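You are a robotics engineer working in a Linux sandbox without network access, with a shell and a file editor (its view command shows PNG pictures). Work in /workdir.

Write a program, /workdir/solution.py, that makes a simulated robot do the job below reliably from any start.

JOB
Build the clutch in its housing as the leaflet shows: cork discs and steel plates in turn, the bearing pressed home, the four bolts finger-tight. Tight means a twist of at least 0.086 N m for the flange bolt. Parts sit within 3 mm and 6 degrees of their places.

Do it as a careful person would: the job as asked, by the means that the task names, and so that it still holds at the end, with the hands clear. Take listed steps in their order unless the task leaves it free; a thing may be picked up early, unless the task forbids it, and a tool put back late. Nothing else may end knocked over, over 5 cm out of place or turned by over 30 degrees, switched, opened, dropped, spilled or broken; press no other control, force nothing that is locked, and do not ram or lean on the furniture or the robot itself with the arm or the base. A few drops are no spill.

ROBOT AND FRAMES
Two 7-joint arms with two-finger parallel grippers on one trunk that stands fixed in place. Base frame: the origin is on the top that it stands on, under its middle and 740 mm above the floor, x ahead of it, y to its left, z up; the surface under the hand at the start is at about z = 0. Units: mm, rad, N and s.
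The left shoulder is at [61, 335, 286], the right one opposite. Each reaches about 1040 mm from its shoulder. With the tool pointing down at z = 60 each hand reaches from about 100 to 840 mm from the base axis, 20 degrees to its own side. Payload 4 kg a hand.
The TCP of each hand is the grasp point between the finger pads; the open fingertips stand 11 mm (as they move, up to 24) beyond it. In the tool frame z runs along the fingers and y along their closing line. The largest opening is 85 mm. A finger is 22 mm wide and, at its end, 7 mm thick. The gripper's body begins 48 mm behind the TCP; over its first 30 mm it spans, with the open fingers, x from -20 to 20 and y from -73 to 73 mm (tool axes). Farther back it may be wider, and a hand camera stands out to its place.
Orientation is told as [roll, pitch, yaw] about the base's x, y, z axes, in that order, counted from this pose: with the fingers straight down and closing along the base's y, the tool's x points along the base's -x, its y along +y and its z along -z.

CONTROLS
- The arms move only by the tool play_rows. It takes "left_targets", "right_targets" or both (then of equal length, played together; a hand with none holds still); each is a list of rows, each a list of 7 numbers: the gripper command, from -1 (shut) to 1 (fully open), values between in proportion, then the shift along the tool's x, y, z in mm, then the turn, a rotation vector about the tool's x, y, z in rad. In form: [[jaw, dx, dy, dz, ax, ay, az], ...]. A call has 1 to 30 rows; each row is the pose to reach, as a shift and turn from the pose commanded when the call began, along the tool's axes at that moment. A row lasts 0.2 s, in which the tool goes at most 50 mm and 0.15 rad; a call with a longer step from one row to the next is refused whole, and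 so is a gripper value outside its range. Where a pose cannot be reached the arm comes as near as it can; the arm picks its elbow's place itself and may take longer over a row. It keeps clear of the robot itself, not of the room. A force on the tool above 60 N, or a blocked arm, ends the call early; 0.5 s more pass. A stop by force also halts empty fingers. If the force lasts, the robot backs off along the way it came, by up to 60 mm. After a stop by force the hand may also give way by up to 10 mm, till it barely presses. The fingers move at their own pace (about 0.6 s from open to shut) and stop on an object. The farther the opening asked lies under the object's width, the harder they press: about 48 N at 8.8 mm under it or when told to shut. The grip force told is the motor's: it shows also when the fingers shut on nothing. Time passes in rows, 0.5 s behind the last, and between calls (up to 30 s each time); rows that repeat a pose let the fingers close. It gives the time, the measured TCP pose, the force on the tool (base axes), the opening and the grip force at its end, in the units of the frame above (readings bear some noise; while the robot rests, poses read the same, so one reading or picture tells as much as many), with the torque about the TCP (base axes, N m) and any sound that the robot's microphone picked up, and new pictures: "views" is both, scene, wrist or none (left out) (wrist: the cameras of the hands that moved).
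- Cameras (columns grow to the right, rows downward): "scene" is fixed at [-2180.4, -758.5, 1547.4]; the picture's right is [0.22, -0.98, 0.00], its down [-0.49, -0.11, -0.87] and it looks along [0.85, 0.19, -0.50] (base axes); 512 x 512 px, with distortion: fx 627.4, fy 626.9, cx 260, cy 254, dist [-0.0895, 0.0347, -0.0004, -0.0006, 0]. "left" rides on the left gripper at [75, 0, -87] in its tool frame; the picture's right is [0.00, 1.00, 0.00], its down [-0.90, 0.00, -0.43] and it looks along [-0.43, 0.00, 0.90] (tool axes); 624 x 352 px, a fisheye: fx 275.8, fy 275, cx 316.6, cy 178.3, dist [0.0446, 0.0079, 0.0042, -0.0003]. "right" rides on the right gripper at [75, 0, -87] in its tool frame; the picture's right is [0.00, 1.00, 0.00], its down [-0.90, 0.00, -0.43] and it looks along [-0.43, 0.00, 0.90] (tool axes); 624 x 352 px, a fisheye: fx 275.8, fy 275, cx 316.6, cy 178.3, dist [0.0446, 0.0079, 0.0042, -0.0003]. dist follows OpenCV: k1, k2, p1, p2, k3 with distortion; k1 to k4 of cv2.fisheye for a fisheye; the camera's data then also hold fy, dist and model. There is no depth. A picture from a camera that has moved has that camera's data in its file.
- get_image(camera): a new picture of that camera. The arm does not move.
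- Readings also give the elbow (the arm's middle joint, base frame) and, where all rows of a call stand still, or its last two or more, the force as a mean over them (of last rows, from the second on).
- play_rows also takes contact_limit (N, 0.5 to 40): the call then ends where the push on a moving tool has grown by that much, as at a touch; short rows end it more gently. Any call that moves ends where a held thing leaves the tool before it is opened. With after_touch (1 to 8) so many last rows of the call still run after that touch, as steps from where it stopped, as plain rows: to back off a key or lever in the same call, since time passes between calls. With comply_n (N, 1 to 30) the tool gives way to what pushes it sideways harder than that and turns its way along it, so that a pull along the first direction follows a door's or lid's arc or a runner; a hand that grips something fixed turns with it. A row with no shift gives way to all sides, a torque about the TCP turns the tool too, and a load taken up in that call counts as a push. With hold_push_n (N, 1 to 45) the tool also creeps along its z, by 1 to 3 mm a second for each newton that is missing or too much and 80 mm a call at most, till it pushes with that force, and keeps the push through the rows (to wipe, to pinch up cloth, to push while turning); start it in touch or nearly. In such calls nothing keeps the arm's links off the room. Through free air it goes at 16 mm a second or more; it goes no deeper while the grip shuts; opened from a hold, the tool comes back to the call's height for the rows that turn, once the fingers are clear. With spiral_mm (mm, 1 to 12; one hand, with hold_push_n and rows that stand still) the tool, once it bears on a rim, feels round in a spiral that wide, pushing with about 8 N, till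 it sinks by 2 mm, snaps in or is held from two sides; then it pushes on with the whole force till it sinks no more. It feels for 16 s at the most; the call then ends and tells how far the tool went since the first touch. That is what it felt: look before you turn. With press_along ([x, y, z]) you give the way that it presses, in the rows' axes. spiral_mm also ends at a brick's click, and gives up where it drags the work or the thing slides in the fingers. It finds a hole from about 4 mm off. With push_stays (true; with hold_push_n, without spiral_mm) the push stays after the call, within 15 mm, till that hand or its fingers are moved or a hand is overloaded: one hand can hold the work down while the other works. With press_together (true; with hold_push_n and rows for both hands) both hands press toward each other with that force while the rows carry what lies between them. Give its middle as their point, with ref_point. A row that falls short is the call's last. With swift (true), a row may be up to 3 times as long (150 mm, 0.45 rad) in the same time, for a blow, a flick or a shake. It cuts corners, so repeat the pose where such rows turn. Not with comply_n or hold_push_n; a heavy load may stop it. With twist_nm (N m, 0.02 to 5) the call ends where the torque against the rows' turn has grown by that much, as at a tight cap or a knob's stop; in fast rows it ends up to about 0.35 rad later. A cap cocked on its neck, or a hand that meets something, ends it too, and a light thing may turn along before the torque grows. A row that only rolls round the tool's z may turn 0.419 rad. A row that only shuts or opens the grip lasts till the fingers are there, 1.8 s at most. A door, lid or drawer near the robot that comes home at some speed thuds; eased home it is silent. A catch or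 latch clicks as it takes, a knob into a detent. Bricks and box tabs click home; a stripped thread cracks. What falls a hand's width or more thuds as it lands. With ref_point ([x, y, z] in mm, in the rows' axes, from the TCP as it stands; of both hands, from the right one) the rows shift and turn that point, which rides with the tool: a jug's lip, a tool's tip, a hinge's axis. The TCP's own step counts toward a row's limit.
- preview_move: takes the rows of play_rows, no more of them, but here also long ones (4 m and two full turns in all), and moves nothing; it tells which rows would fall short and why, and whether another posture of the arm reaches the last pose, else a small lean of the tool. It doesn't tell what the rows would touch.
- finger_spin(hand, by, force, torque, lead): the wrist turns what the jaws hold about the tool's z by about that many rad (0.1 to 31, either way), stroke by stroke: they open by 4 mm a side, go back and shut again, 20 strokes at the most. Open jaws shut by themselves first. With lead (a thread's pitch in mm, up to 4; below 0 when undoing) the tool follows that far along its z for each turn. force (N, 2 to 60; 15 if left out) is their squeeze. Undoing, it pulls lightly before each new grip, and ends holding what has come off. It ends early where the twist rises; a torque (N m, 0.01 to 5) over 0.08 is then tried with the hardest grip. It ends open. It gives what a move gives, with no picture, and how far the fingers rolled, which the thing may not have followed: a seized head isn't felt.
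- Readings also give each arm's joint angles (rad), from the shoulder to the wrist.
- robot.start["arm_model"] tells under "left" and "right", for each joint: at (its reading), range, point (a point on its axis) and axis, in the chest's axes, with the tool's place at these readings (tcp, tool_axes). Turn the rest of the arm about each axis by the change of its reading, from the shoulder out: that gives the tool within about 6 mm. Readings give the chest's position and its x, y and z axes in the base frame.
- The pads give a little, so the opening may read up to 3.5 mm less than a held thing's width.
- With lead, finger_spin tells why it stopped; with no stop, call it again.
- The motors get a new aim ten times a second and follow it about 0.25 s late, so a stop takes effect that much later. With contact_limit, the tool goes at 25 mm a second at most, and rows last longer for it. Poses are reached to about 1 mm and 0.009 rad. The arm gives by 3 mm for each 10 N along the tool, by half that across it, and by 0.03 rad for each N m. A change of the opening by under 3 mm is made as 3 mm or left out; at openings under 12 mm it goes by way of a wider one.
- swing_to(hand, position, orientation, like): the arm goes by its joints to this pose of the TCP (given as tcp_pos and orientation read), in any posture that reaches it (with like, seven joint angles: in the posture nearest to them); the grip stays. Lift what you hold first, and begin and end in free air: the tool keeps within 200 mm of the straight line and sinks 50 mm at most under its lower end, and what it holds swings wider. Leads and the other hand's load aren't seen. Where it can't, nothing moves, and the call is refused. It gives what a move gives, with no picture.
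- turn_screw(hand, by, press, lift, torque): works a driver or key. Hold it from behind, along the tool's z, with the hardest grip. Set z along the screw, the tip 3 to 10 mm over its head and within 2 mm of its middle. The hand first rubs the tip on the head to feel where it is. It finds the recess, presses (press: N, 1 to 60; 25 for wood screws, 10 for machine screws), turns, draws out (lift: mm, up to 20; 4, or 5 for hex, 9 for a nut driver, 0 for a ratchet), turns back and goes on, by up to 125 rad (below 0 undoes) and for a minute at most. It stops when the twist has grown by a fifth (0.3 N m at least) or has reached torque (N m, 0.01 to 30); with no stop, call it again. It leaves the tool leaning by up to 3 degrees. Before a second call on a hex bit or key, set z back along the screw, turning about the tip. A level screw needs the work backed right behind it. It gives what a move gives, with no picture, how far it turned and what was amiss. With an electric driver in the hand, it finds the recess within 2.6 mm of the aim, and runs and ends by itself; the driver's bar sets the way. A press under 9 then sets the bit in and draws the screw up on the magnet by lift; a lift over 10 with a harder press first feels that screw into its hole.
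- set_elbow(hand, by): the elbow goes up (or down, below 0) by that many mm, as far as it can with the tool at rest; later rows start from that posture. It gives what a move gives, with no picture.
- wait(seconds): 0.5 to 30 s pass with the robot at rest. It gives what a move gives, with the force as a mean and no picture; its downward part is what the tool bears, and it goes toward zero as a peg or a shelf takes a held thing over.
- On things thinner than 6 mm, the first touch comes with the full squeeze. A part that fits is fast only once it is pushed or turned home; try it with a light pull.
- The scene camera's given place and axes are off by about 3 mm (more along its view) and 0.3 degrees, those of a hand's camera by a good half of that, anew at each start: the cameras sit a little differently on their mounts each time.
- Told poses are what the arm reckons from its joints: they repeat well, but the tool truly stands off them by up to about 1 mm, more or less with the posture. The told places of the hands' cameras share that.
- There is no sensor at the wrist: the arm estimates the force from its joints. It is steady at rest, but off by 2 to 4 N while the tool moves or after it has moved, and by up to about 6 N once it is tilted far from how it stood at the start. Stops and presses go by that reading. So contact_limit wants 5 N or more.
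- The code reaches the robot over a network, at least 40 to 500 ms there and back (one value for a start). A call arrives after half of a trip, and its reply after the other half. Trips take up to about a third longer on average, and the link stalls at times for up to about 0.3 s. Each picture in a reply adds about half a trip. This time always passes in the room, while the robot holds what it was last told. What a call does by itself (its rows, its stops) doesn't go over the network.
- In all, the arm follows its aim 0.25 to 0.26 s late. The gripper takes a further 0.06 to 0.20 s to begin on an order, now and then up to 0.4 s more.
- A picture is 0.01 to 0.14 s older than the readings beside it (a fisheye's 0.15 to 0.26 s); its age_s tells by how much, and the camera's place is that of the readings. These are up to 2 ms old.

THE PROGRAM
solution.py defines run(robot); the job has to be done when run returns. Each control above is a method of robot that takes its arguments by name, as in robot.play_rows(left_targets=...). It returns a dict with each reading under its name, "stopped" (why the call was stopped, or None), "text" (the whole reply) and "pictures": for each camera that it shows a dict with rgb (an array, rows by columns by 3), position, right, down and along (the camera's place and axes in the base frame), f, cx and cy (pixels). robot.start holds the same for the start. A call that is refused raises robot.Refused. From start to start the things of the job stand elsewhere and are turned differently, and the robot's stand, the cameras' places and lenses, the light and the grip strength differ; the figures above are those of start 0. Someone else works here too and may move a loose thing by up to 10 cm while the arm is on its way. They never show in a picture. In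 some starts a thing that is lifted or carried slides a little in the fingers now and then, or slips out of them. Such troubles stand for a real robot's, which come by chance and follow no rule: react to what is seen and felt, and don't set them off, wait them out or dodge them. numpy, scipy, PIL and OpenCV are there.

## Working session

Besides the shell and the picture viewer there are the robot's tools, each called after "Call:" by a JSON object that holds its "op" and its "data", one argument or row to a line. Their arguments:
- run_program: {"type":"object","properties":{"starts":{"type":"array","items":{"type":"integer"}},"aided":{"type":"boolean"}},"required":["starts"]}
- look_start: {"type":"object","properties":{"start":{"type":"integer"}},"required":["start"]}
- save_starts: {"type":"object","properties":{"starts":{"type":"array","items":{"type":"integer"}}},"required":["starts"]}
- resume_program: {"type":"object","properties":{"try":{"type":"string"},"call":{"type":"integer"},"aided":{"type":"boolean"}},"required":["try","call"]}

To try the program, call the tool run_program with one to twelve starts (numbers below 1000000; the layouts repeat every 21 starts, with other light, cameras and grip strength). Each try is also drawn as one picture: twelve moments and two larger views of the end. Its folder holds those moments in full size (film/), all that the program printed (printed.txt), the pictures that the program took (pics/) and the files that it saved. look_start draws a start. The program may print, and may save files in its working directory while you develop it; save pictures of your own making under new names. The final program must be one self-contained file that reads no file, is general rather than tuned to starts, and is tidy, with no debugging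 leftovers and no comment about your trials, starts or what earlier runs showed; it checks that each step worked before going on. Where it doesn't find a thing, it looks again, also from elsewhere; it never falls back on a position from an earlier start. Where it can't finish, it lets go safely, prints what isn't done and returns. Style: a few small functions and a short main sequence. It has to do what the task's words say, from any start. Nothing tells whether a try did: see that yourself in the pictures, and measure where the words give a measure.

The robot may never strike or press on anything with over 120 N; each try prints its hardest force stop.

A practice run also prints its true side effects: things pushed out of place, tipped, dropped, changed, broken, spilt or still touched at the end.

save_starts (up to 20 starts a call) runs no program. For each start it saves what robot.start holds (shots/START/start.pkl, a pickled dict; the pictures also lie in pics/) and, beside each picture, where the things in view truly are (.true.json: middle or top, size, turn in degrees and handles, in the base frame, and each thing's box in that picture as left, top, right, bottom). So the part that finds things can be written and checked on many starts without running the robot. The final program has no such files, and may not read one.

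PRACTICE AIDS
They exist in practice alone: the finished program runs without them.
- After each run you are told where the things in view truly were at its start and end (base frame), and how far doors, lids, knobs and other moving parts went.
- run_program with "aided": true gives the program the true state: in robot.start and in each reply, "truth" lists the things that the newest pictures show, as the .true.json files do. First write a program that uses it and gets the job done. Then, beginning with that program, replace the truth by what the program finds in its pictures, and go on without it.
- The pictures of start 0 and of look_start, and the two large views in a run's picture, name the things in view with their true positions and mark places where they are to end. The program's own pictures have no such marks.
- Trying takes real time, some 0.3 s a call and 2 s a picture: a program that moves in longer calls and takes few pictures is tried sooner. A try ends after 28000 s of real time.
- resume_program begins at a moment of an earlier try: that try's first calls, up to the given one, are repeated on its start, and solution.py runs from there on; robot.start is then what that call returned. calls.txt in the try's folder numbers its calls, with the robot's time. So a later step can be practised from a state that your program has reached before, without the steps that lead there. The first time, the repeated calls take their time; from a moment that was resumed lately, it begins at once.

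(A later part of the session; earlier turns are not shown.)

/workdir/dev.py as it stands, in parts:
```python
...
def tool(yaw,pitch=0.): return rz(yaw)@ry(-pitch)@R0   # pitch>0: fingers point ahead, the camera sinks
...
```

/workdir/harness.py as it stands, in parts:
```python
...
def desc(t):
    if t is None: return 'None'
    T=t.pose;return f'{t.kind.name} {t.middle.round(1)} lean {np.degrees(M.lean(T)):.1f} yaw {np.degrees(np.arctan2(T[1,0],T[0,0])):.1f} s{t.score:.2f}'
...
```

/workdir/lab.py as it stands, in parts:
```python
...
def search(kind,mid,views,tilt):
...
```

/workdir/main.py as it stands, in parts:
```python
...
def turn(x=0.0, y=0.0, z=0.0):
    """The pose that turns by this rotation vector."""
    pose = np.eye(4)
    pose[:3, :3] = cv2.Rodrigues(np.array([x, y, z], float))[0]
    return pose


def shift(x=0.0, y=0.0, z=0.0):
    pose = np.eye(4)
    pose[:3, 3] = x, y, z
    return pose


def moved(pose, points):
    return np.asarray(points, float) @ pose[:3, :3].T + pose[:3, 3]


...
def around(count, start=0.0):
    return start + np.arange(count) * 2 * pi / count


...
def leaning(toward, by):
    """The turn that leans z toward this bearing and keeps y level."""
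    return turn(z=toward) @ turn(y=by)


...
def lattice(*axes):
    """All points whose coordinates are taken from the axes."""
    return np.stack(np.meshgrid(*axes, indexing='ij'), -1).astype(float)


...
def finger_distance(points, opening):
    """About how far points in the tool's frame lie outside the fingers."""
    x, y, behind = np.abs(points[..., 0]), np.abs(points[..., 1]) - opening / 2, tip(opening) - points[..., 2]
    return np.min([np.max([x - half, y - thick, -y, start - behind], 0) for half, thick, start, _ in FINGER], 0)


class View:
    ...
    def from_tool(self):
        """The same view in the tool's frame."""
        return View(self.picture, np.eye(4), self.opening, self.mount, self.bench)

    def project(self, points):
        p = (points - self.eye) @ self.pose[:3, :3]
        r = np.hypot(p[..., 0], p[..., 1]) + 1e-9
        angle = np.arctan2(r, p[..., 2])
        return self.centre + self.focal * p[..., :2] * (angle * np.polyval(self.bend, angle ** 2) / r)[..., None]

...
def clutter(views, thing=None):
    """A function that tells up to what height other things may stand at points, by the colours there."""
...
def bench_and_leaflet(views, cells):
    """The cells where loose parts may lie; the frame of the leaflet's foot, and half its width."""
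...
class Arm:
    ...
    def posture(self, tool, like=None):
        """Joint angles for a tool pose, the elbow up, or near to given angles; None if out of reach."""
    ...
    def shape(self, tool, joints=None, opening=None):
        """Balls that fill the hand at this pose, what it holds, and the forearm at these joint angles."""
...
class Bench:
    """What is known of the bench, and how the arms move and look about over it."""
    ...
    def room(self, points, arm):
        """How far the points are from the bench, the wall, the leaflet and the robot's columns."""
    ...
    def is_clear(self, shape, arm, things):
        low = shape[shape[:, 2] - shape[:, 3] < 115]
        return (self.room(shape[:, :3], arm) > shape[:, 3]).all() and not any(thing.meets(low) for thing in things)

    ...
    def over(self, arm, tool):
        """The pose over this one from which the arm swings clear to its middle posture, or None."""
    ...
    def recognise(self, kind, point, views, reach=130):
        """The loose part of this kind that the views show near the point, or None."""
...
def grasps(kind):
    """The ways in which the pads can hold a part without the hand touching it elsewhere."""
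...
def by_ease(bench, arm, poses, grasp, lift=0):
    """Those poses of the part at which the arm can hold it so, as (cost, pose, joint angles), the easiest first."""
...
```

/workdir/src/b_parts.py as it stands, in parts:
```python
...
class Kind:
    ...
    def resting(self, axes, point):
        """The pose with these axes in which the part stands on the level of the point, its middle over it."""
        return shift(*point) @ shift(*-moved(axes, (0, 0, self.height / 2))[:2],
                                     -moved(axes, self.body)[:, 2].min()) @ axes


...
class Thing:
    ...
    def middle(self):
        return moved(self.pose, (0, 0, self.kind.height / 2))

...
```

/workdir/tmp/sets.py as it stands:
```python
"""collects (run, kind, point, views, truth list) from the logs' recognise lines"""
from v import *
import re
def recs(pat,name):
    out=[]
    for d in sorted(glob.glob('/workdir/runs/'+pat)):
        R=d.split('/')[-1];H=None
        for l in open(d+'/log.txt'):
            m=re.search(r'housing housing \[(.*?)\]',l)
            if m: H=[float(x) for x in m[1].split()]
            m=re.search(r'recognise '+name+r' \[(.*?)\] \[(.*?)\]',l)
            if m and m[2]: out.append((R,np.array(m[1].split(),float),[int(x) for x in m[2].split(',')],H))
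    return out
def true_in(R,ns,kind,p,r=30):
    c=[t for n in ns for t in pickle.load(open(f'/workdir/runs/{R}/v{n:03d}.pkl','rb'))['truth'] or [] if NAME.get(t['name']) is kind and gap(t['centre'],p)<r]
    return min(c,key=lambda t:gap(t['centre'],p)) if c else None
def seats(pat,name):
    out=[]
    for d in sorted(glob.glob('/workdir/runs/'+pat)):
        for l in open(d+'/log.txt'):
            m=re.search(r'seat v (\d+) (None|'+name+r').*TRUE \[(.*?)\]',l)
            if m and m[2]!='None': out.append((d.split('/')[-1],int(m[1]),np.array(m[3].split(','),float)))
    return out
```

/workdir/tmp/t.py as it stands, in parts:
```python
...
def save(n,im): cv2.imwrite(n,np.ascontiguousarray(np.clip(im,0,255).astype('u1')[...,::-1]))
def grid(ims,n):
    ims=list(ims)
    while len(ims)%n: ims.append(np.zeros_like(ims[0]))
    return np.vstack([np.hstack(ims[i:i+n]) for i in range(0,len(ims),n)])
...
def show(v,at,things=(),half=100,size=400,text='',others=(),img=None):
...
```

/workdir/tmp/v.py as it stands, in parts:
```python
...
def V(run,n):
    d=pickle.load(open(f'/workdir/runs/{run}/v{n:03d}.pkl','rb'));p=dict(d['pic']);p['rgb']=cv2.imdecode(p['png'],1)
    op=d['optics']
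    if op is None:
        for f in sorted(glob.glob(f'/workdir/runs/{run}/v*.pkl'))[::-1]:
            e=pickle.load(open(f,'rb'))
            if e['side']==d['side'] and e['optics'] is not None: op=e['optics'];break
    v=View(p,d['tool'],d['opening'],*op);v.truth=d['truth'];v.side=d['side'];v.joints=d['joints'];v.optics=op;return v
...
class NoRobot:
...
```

```bash
cd /workdir; ./lg '024_start1[234]*' 0 9999 'twist at' 8 | cut -c1-8,60-140; cd tmp; cat > a.py <<'E'
from sets import *
ims=[]
for R,H in (('024_start131',(276,100,95)),('024_start135',(276,-300,95))):
    fs=sorted(glob.glob(f'/workdir/runs/{R}/v*.pkl'));n=len(fs)
    for k in (n-5,n-4,n-3,n):
        v=V(R,k);print(R,k,v.tool[:3,3],[(t['centre'],t['tilt']) for t in v.truth if 'bolt' in t['name'] and gap(t['centre'],H)<50]);ims.append(show(v,H,half=110,size=300))
save('a.png',grid(ims,4))
E
python3 a.py
```

```text
## 024_s
[1467] !ed for [] p [209.6 -232.6 120.5] F [0.6 0.6 -1.3] w 18.9
[1478] !ed for [] p [210.9 -232.4 120.7] F [0.8 -0.7 1. ] w 18.9
[1794] !ed for [] p [241.3 -267.1 121. ] F [2. 1.6 -0.6] w 20.7
[1805] !ed for [] p [240.6 -267. 121. ] F [-0.5 -0.1 -1.9] w 18.9
## 024_s
[1201] !ked for [] p [295.5 116.8 120.8] F [2.6 -2. 1.4] w 18.9
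[1212] !ked for [] p [295.5 116.1 120.9] F [1.3 -0.7 1. ] w 18.9
[1568] !ked for [] p [258.3 83.9 122.1] F [0.4 -0.7 1.4] w 18.9
[1579] !ked for [] p [258.2 83.5 122.1] F [0.3 0.8 0.2] w 18.9
[1897] !ked for [] p [260.9 117.2 123.2] F [1.3 -2.9 -0.1] w 18.9
[1909] !ked for [] p [262.5 117.1 123.1] F [-0.3 -2.7 -0.5] w 18.9
[1934] !ked for [] p [260.7 119.2 123.2] F [0.5 -2.6 0. ] w 20.0
[1944] !ked for [] p [260.7 119.1 123.1] F [1.1 0.7 -0.3] w 18.9
...
## 024_s
[1448] !ked for [] p [293.8 -284.8 121.2] F [-1. -3.3 -0.8] w 20.8
[1460] !ked for [] p [293.1 -285.4 120.8] F [-0.3 0.4 0.8] w 18.9
[1769] !ed for [] p [257.3 -316.7 120.3] F [0.3 0.9 -0.2] w 18.9
[1780] !ed for [] p [257.1 -316.8 120.3] F [-0.9 1. 1.5] w 18.9
[2210] !ed for [] p [259.6 -282.2 121.7] F [-0.4 1.8 0.6] w 20.8
[2222] !ed for [] p [260.3 -282.9 121.7] F [-0.4 0.9 0.9] w 18.9
[2253] !ed for [] p [259.4 -282.6 121.7] F [-0.4 2. 1. ] w 18.9
[2279] !ed for [] p [259.6 -282.8 121.9] F [0.2 2.6 0.4] w 18.9
...
## 024_s
[1430] !ked for [] p [209. -132.4 119.2] F [-0.4 0.9 0. ] w 20.9
[1441] !ked for [] p [209.3 -132.6 119. ] F [-0.2 1.3 -0.2] w 18.6
024_start131 157 [190.1 152.5 188. ] []
024_start131 158 [209.   57.4 188.5] [([293.0, 117.0, 89.0], 0)]
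024_start131 159 [259.9 117.5 146.5] []
024_start131 162 [259.8 117.3 142.9] []
024_start135 146 [ 265.2 -205.1  188.5] []
024_start135 147 [ 184.1 -259.3  188.1] []
024_start135 148 [ 259.2 -282.5  147.2] []
024_start135 151 [ 258.4 -282.4  142.2] []
```

View /workdir/tmp/a.png

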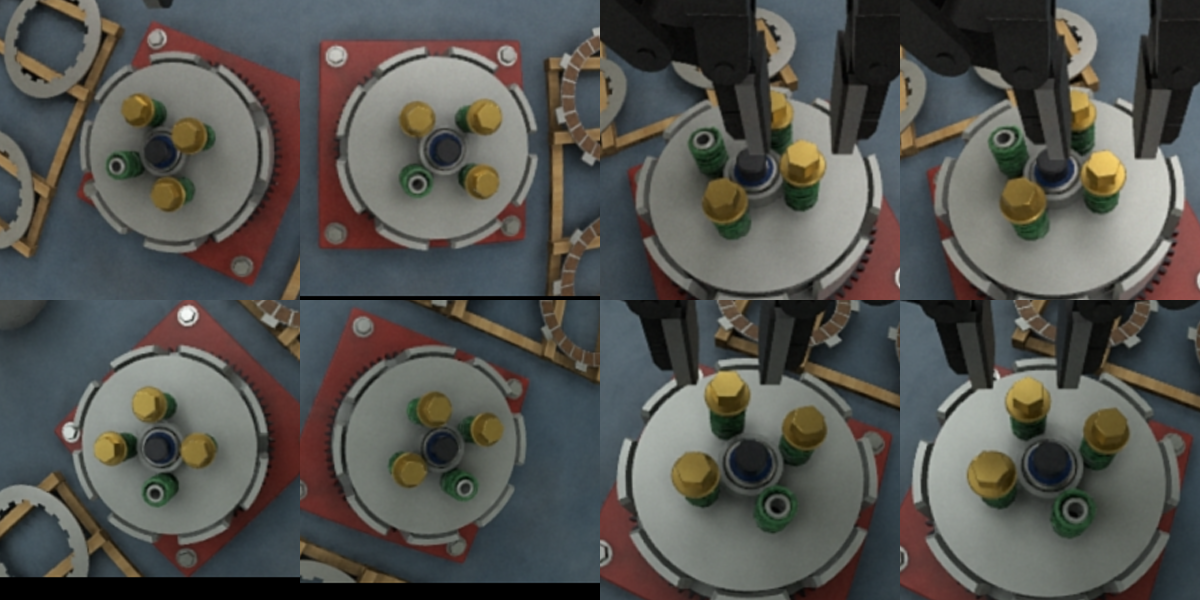

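```bash
cd /workdir/tmp; cat > a.py <<'E'
from sets import *
ims=[]
for R,n,p,yaw in (('024_start126',145,(479.1,119.4),112.3),('024_start126',149,(486.7,125.4),100.4),('024_start131',121,(423.2,71.1),69),('024_start131',125,(423.1,71.7),68.7),('024_start144',146,(461.3,-699.4),143.7),('024_start144',142,(457.1,-704.2),147.7)):
    t=Thing(BOLT,BOLT.resting(leaning(radians(yaw)+pi,radians(106.4)),(*p,0)))
    for k in (n-3,n-2,n-1,n):
        v=V(R,k);ims.append(show(v,t.middle,[t],half=34 if k<n else 50,size=150,text=f'{R[9:]} {k}'))
    s=fit(t,[v],[],(1.5,1.5,.2,FIXED,FIXED,.05),(3,2,1.5,1.5));print(R,n,s.middle-t.middle,round(s.score,2),[(x['centre'],x['tilt'],x['yaw']) for k in range(n-3,n+1) for x in V(R,k).truth if 'bolt' in x['name'] and gap(x['centre'],p)<20][:1])
save('a.png',grid(ims,8))
E
python3 a.py
```

```text
024_start126 145 [ 0.28 -0.64 -0.03] 0.6 []
024_start126 149 [-0.07 -0.01 -0.01] 0.64 []
024_start131 121 [-0.89 -1.03 -0.04] 0.68 []
024_start131 125 [0.06 0.45 0.01] 0.67 []
024_start144 146 [ 0.43  0.47 -0.02] 0.56 []
024_start144 142 [ 0.43  0.46 -0.03] 0.77 [([457.0, -704.0, 10.0], 107, -31.0)]
```

View /workdir/tmp/a.png

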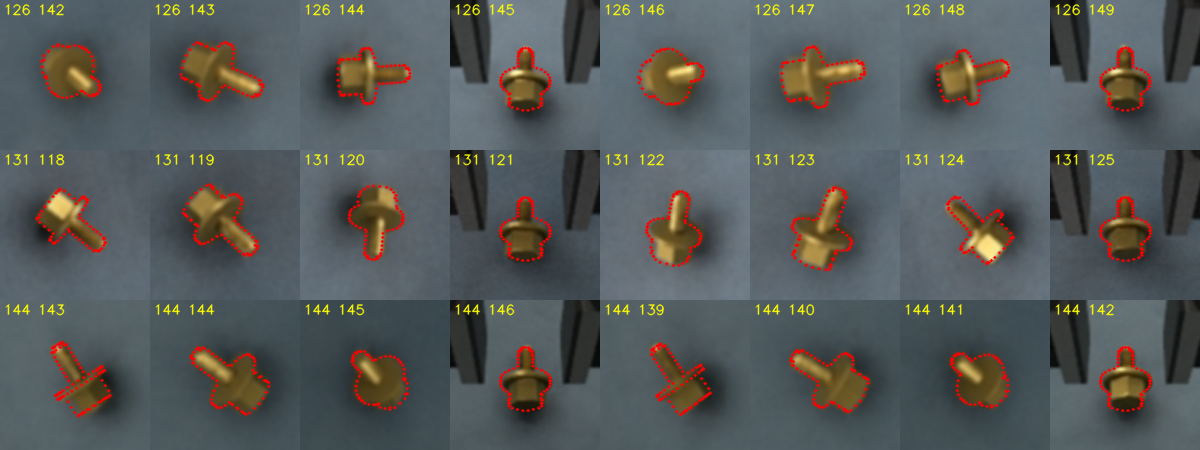

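```bash
cd /workdir; ./lg 024_start201 180 999 'recog|plan [lr]|TROU|DROP|HOME' 7; ./lg 024_start202 180 999 'recog|plan [lr]|TROU|DROP|HOME|RUB|seat v' 9; ./lg 024_start174 500 628 'recog|plan [lr]|TROU|DROP' 5; cd tmp; cat > dbg.py <<'E'
from sets import *
def bench_of(R):
    b=Bench(NoRobot());f=f'/workdir/tmp/w_{R}.pkl';b.views=[V(R,i) for i in range(1,13)]
    if not os.path.exists(f):
        top,l,h=bench_and_leaflet(b.views,CELLS);b.leaflet,b.leaflet_half=l,h;top&=b.room(CELLS.reshape(-1,3)+30*UP,b.arms[0]).reshape(top.shape)>0
        m=[re.search(r'housing housing \[(.*?)\]',x) for x in open(f'/workdir/runs/{R}/log.txt')];H=[float(x) for x in next(x for x in m if x)[1].split()]
        pickle.dump((top,l,h,shift(H[0],H[1],H[2]-34)),open(f,'wb'))
    b.top,b.leaflet,b.leaflet_half,H=pickle.load(open(f,'rb'));b.housing=Thing(HOUSING,H);b.wall=CELLS[b.top][:,0].max()-10;return b
def heightmap(t,vs,z,half=70):
    h=clutter(vs,t);c=lattice(t.middle[0]+np.arange(half,-half,-.5),t.middle[1]+np.arange(half,-half,-.5),[z])[:,:,0]
    im=cv2.applyColorMap(np.clip((h(c)+2)*9,0,255).astype('u1'),cv2.COLORMAP_JET)[...,::-1].copy();return im
def why(b,t,vs):
    from collections import Counter
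    C=Counter();heights=clutter(vs,t);turns=np.array([t.pose@turn(z=a) for a in around(t.kind.folds or 16)]);others=[o for o in b.things if o is not t]
    for g,arm in product(grasps(t.kind),b.arms):
        for cost,pose,j in by_ease(b,arm,turns,g):
            tool=pose@g.tool;o=g.width+7;shape=np.vstack([arm.shape(tool,j,o),arm.shape(tool,None,g.width)]);low=shape[shape[:,2]<28]
            passed=np.vstack([moved(inv(shift(z=l)@tool),t.body) for l in (0,4,8,14)])
            C[arm.side,g.width,'body' if not b.is_clear(shape,arm,others) else 'clutter' if not (heights(low[:,:3])<low[:,2]-low[:,3]-.3).all() else 'self' if finger_distance(passed,o).min()<=.5 else 'ok' if b.over(arm,tool) else 'over']+=1
    return dict(C)
E
cat > a.py <<'E'
from dbg import *
ims=[]
for R,k,p,ns,z in (('024_start151',WASHER,(540,-104,14),(26,27,28),1),('024_start174',STEEL,(246,-266,14),(69,70,71),11),('024_start127',PIN,(254,-178,15),(65,66,67),4),('024_start128',PIN,(308,-634,15),(75,76,77),4)):
    b=bench_of(R);vs=[V(R,n) for n in ns];t=b.recognise(k,np.array(p,float),vs,40);print(desc(t),why(b,t,vs))
    ims+=[show(v,t.middle,[t],half=100 if k is STEEL else 50,size=280) for v in vs]+[heightmap(t,vs,z)]
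save('a.png',grid(ims,4))
E
python3 a.py
```

```text
[204] recognise spring plate [94. -120. 14.] [24, 25, 26] spring plate [93.1 -120.1 9. ] lean 0.0 yaw 59.8 s0.87 TRUE [94.0, -120.0, 9.0] yaw 150.0 tilt 0 3.9s
[232] recognise pin [530. -344. 15.] [27, 28, 29] pin [531.4 -346.2 8.5] lean 0.0 yaw -44.8 s0.65 TRUE [532.0, -346.0, 9.0] yaw -21.0 tilt 0 2.3s
[255] recognise washer [418. 324. 16.] [30, 31, 32] washer [417.6 324.9 17.5] lean 0.0 yaw -89.9 s0.77 TRUE [418.0, 325.0, 18.0] yaw -90.0 tilt 0 0.9s
[255] plan left w40 o52 tip13.5 tilt0>tilt0 end[275.9 -99.9 36.6] c0.7 0.5s
[280] DROP washer [265.3 -137.6 85.3] lean 0.0 yaw -156.8 s0.00
[282] TROUBLE in build_in dropped on purpose
[292] NOT HOME
...
[196] recognise pin [566. -250. 15.] [27, 28, 29] pin [569.2 -249.6 8.5] lean 0.0 yaw 96.2 s0.77 TRUE [570.0, -250.0, 9.0] yaw 70.0 tilt 0 2.4s
[227] recognise washer [424. 424. 8.] [30, 31, 32] washer [417. 425.8 18. ] lean 0.0 yaw -89.4 s0.53 TRUE [418.0, 425.0, 18.0] yaw -90.0 tilt 0 0.9s
[227] plan left w40 o52 tip14.0 tilt0>tilt0 end[275.6 -0.1 36.7] c0.8 0.4s
[248] DROP washer [262.7 -20. 85.1] lean 0.2 yaw -157.3 s0.00
[250] TROUBLE in build_in dropped on purpose
[258] seat v 35 None TRUE [266.0, -15.0, 51.0] yaw -171.0 tilt 51 0.3s
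[258] NOT HOME
[268] recognise washer [263. -20. 70.] [36, 37, 38] washer [263.9 -16.8 55.6] lean 0.0 yaw -45.3 s0.41 TRUE [266.0, -15.0, 51.0] yaw -171.0 tilt 51 1.0s
[268] TROUBLE in set_aside no grasp was found for the washer
...
[511] recognise cork [398. 66. 7.] [57, 58, 59] cork [396. 65.1 13.5] lean 0.0 yaw 3.1 s0.75 TRUE [396.0, 65.0, 14.0] yaw -42.0 tilt 0 3.2s
[511] plan left w19 o31 tip8.0 tilt0>tilt0 end[275.4 -100.1 72.7] c1.9 2.1s
[535] DROP cork [394.2 65.4 91.2] lean 0.2 yaw 93.1 s0.00
[537] TROUBLE in build_in dropped on purpose
[555] recognise cork [395. 66. 14.] [61, 62, 63] cork [394.5 67. 13.5] lean 0.0 yaw 2.8 s0.79 TRUE [394.0, 67.0, 14.0] yaw -42.0 tilt 0 2.2s
...
thrust washer [ 539.8 -102.9    2. ] lean 0.0 yaw -90.0 s0.77 {('left', 40, 'ok'): 10, ('right', 40, 'ok'): 10}
steel plate [ 246.7 -265.8   13. ] lean 0.0 yaw 4.1 s0.76 {('left', 18, 'clutter'): 539, ('left', 18, 'body'): 52, ('right', 18, 'clutter'): 93, ('right', 18, 'body'): 8}
lifter pin [ 251.4 -181.8    6.5] lean 68.0 yaw 105.1 s0.63 {('right', 13.6, 'clutter'): 19, ('right', 13.6, 'body'): 43, ('left', 13.6, 'body'): 45, ('left', 13.6, 'clutter'): 31}
lifter pin [ 310.2 -634.6    6.5] lean 68.0 yaw -112.0 s0.52 {('right', 13.6, 'clutter'): 99, ('right', 13.6, 'body'): 35}
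```

View /workdir/tmp/a.png

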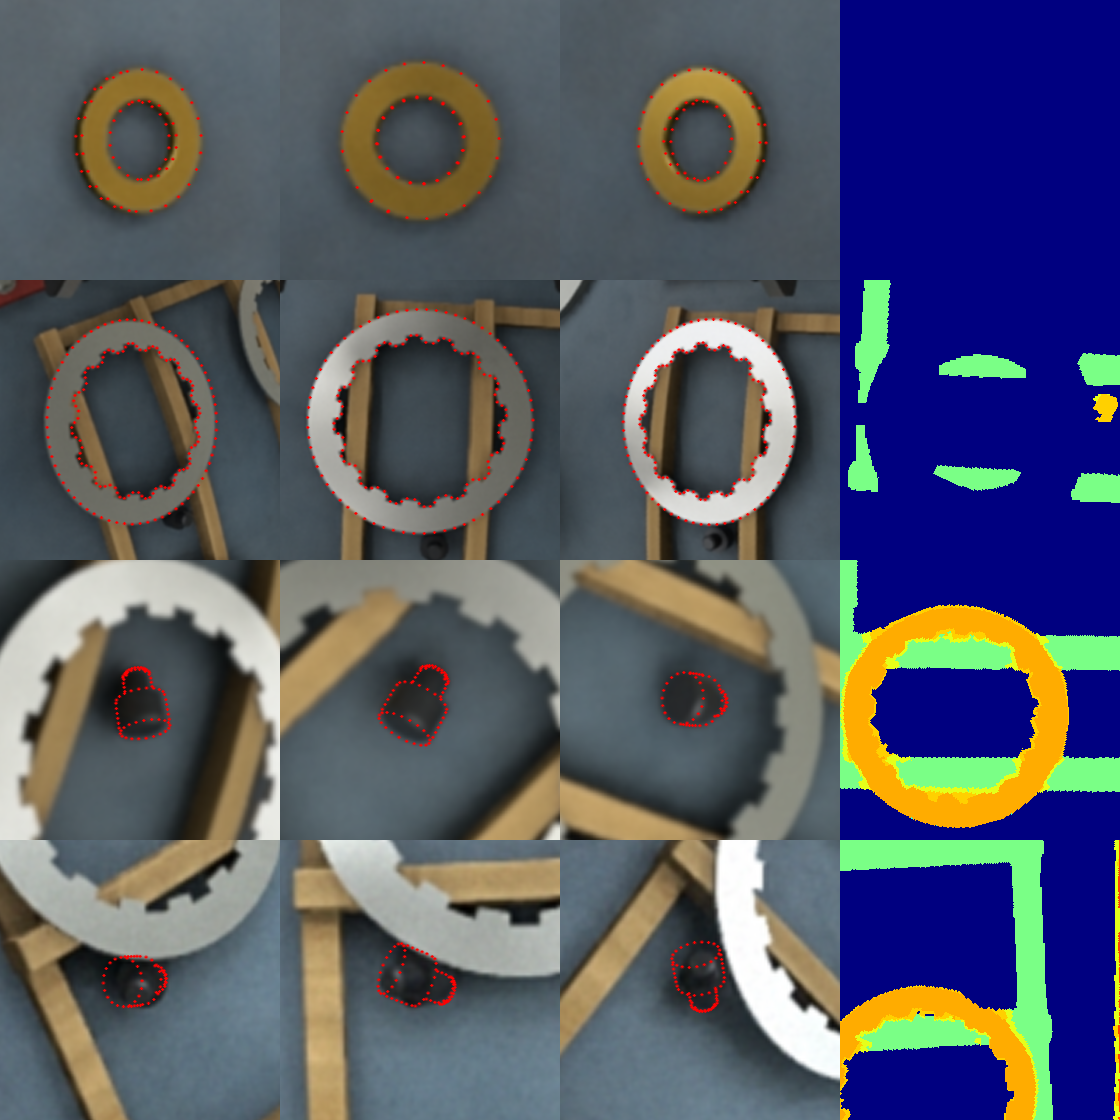

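```bash
cd /workdir/tmp; cat > a.py <<'E'
from dbg import *
R='024_start144';b=bench_of(R);v=V(R,121);arm=b.arms[1]
for g in grasps(BOLT):
    if g.width==12 and abs(g.tool[2,2])<.01:
        for a in around(16):
            tool=shift(208.1,-133.1,86.7)@turn(z=a)@g.tool
            r=[]
            for load,dz in((None,0),(None,22),(Thing(BOLT,inv(g.tool)),22)):
                arm.load=load;r.append((arm.posture(shift(z=dz)@tool) is not None,b.over(arm,shift(z=dz)@tool) is not None))
            if r[0][1] and not r[2][1]: print(round(np.degrees(a)),tool[2,0],r,arm.posture(tool))
arm.load=None
print([(t['name'],t['size'],t['centre']) for n in range(1,13) for t in V('024_start174',n).truth if 'rest' in t['name'] or 'board' in t['name']][:4])
R='024_start174';ims=[]
for n in (69,71):
    v=V(R,n);ims.append(show(v,(243,-205,8),half=50,size=400))
v=V('024_start128',77);ims.append(show(v,(310,-665,8),half=70,size=400))
save('a.png',grid(ims,3))
E
python3 a.py
```

```text
292 1.0 [(True, True), (True, True), (True, False)] [-0.38  1.27  0.    2.22  2.31 -1.33  0.25]
[('plate rest', [270.0, 220.0, 12.0], [316.0, -343.0, 6.0])]
```

View /workdir/tmp/a.png

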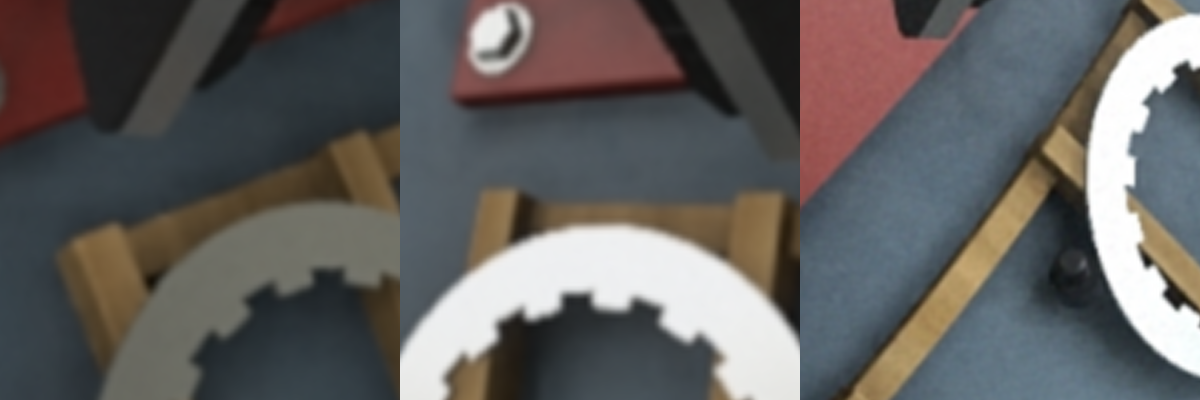

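```bash
cd /workdir/tmp; cat > a.py <<'E'
from dbg import *
ims=[]
for R,n in (('024_start151',27),('024_start131',121)):
    v=V(R,n).from_tool();o=v.opening/2;e=tip(v.opening)
    im=show(v,(0,o+6,e-15),half=60,size=560,img=255*(v.rgb/255)**.5)
    c=v.project(np.array((0,o+6,e-15.)));s=560/120
    for x,col in ((7.5,(255,0,0)),):
        for y,z in product((0,7,10,13,16),(0,5,10,15,20,30)):
            u=-(v.project(np.array([x,o+y,e-z]))-c)*s+280;cv2.circle(im,(int(u[0]),int(u[1])),2,col if y in(0,7) else (255,255,0),-1)
    ims.append(im)
save('a.png',grid(ims,2))
E
python3 a.py
```

```text
(no output)
```

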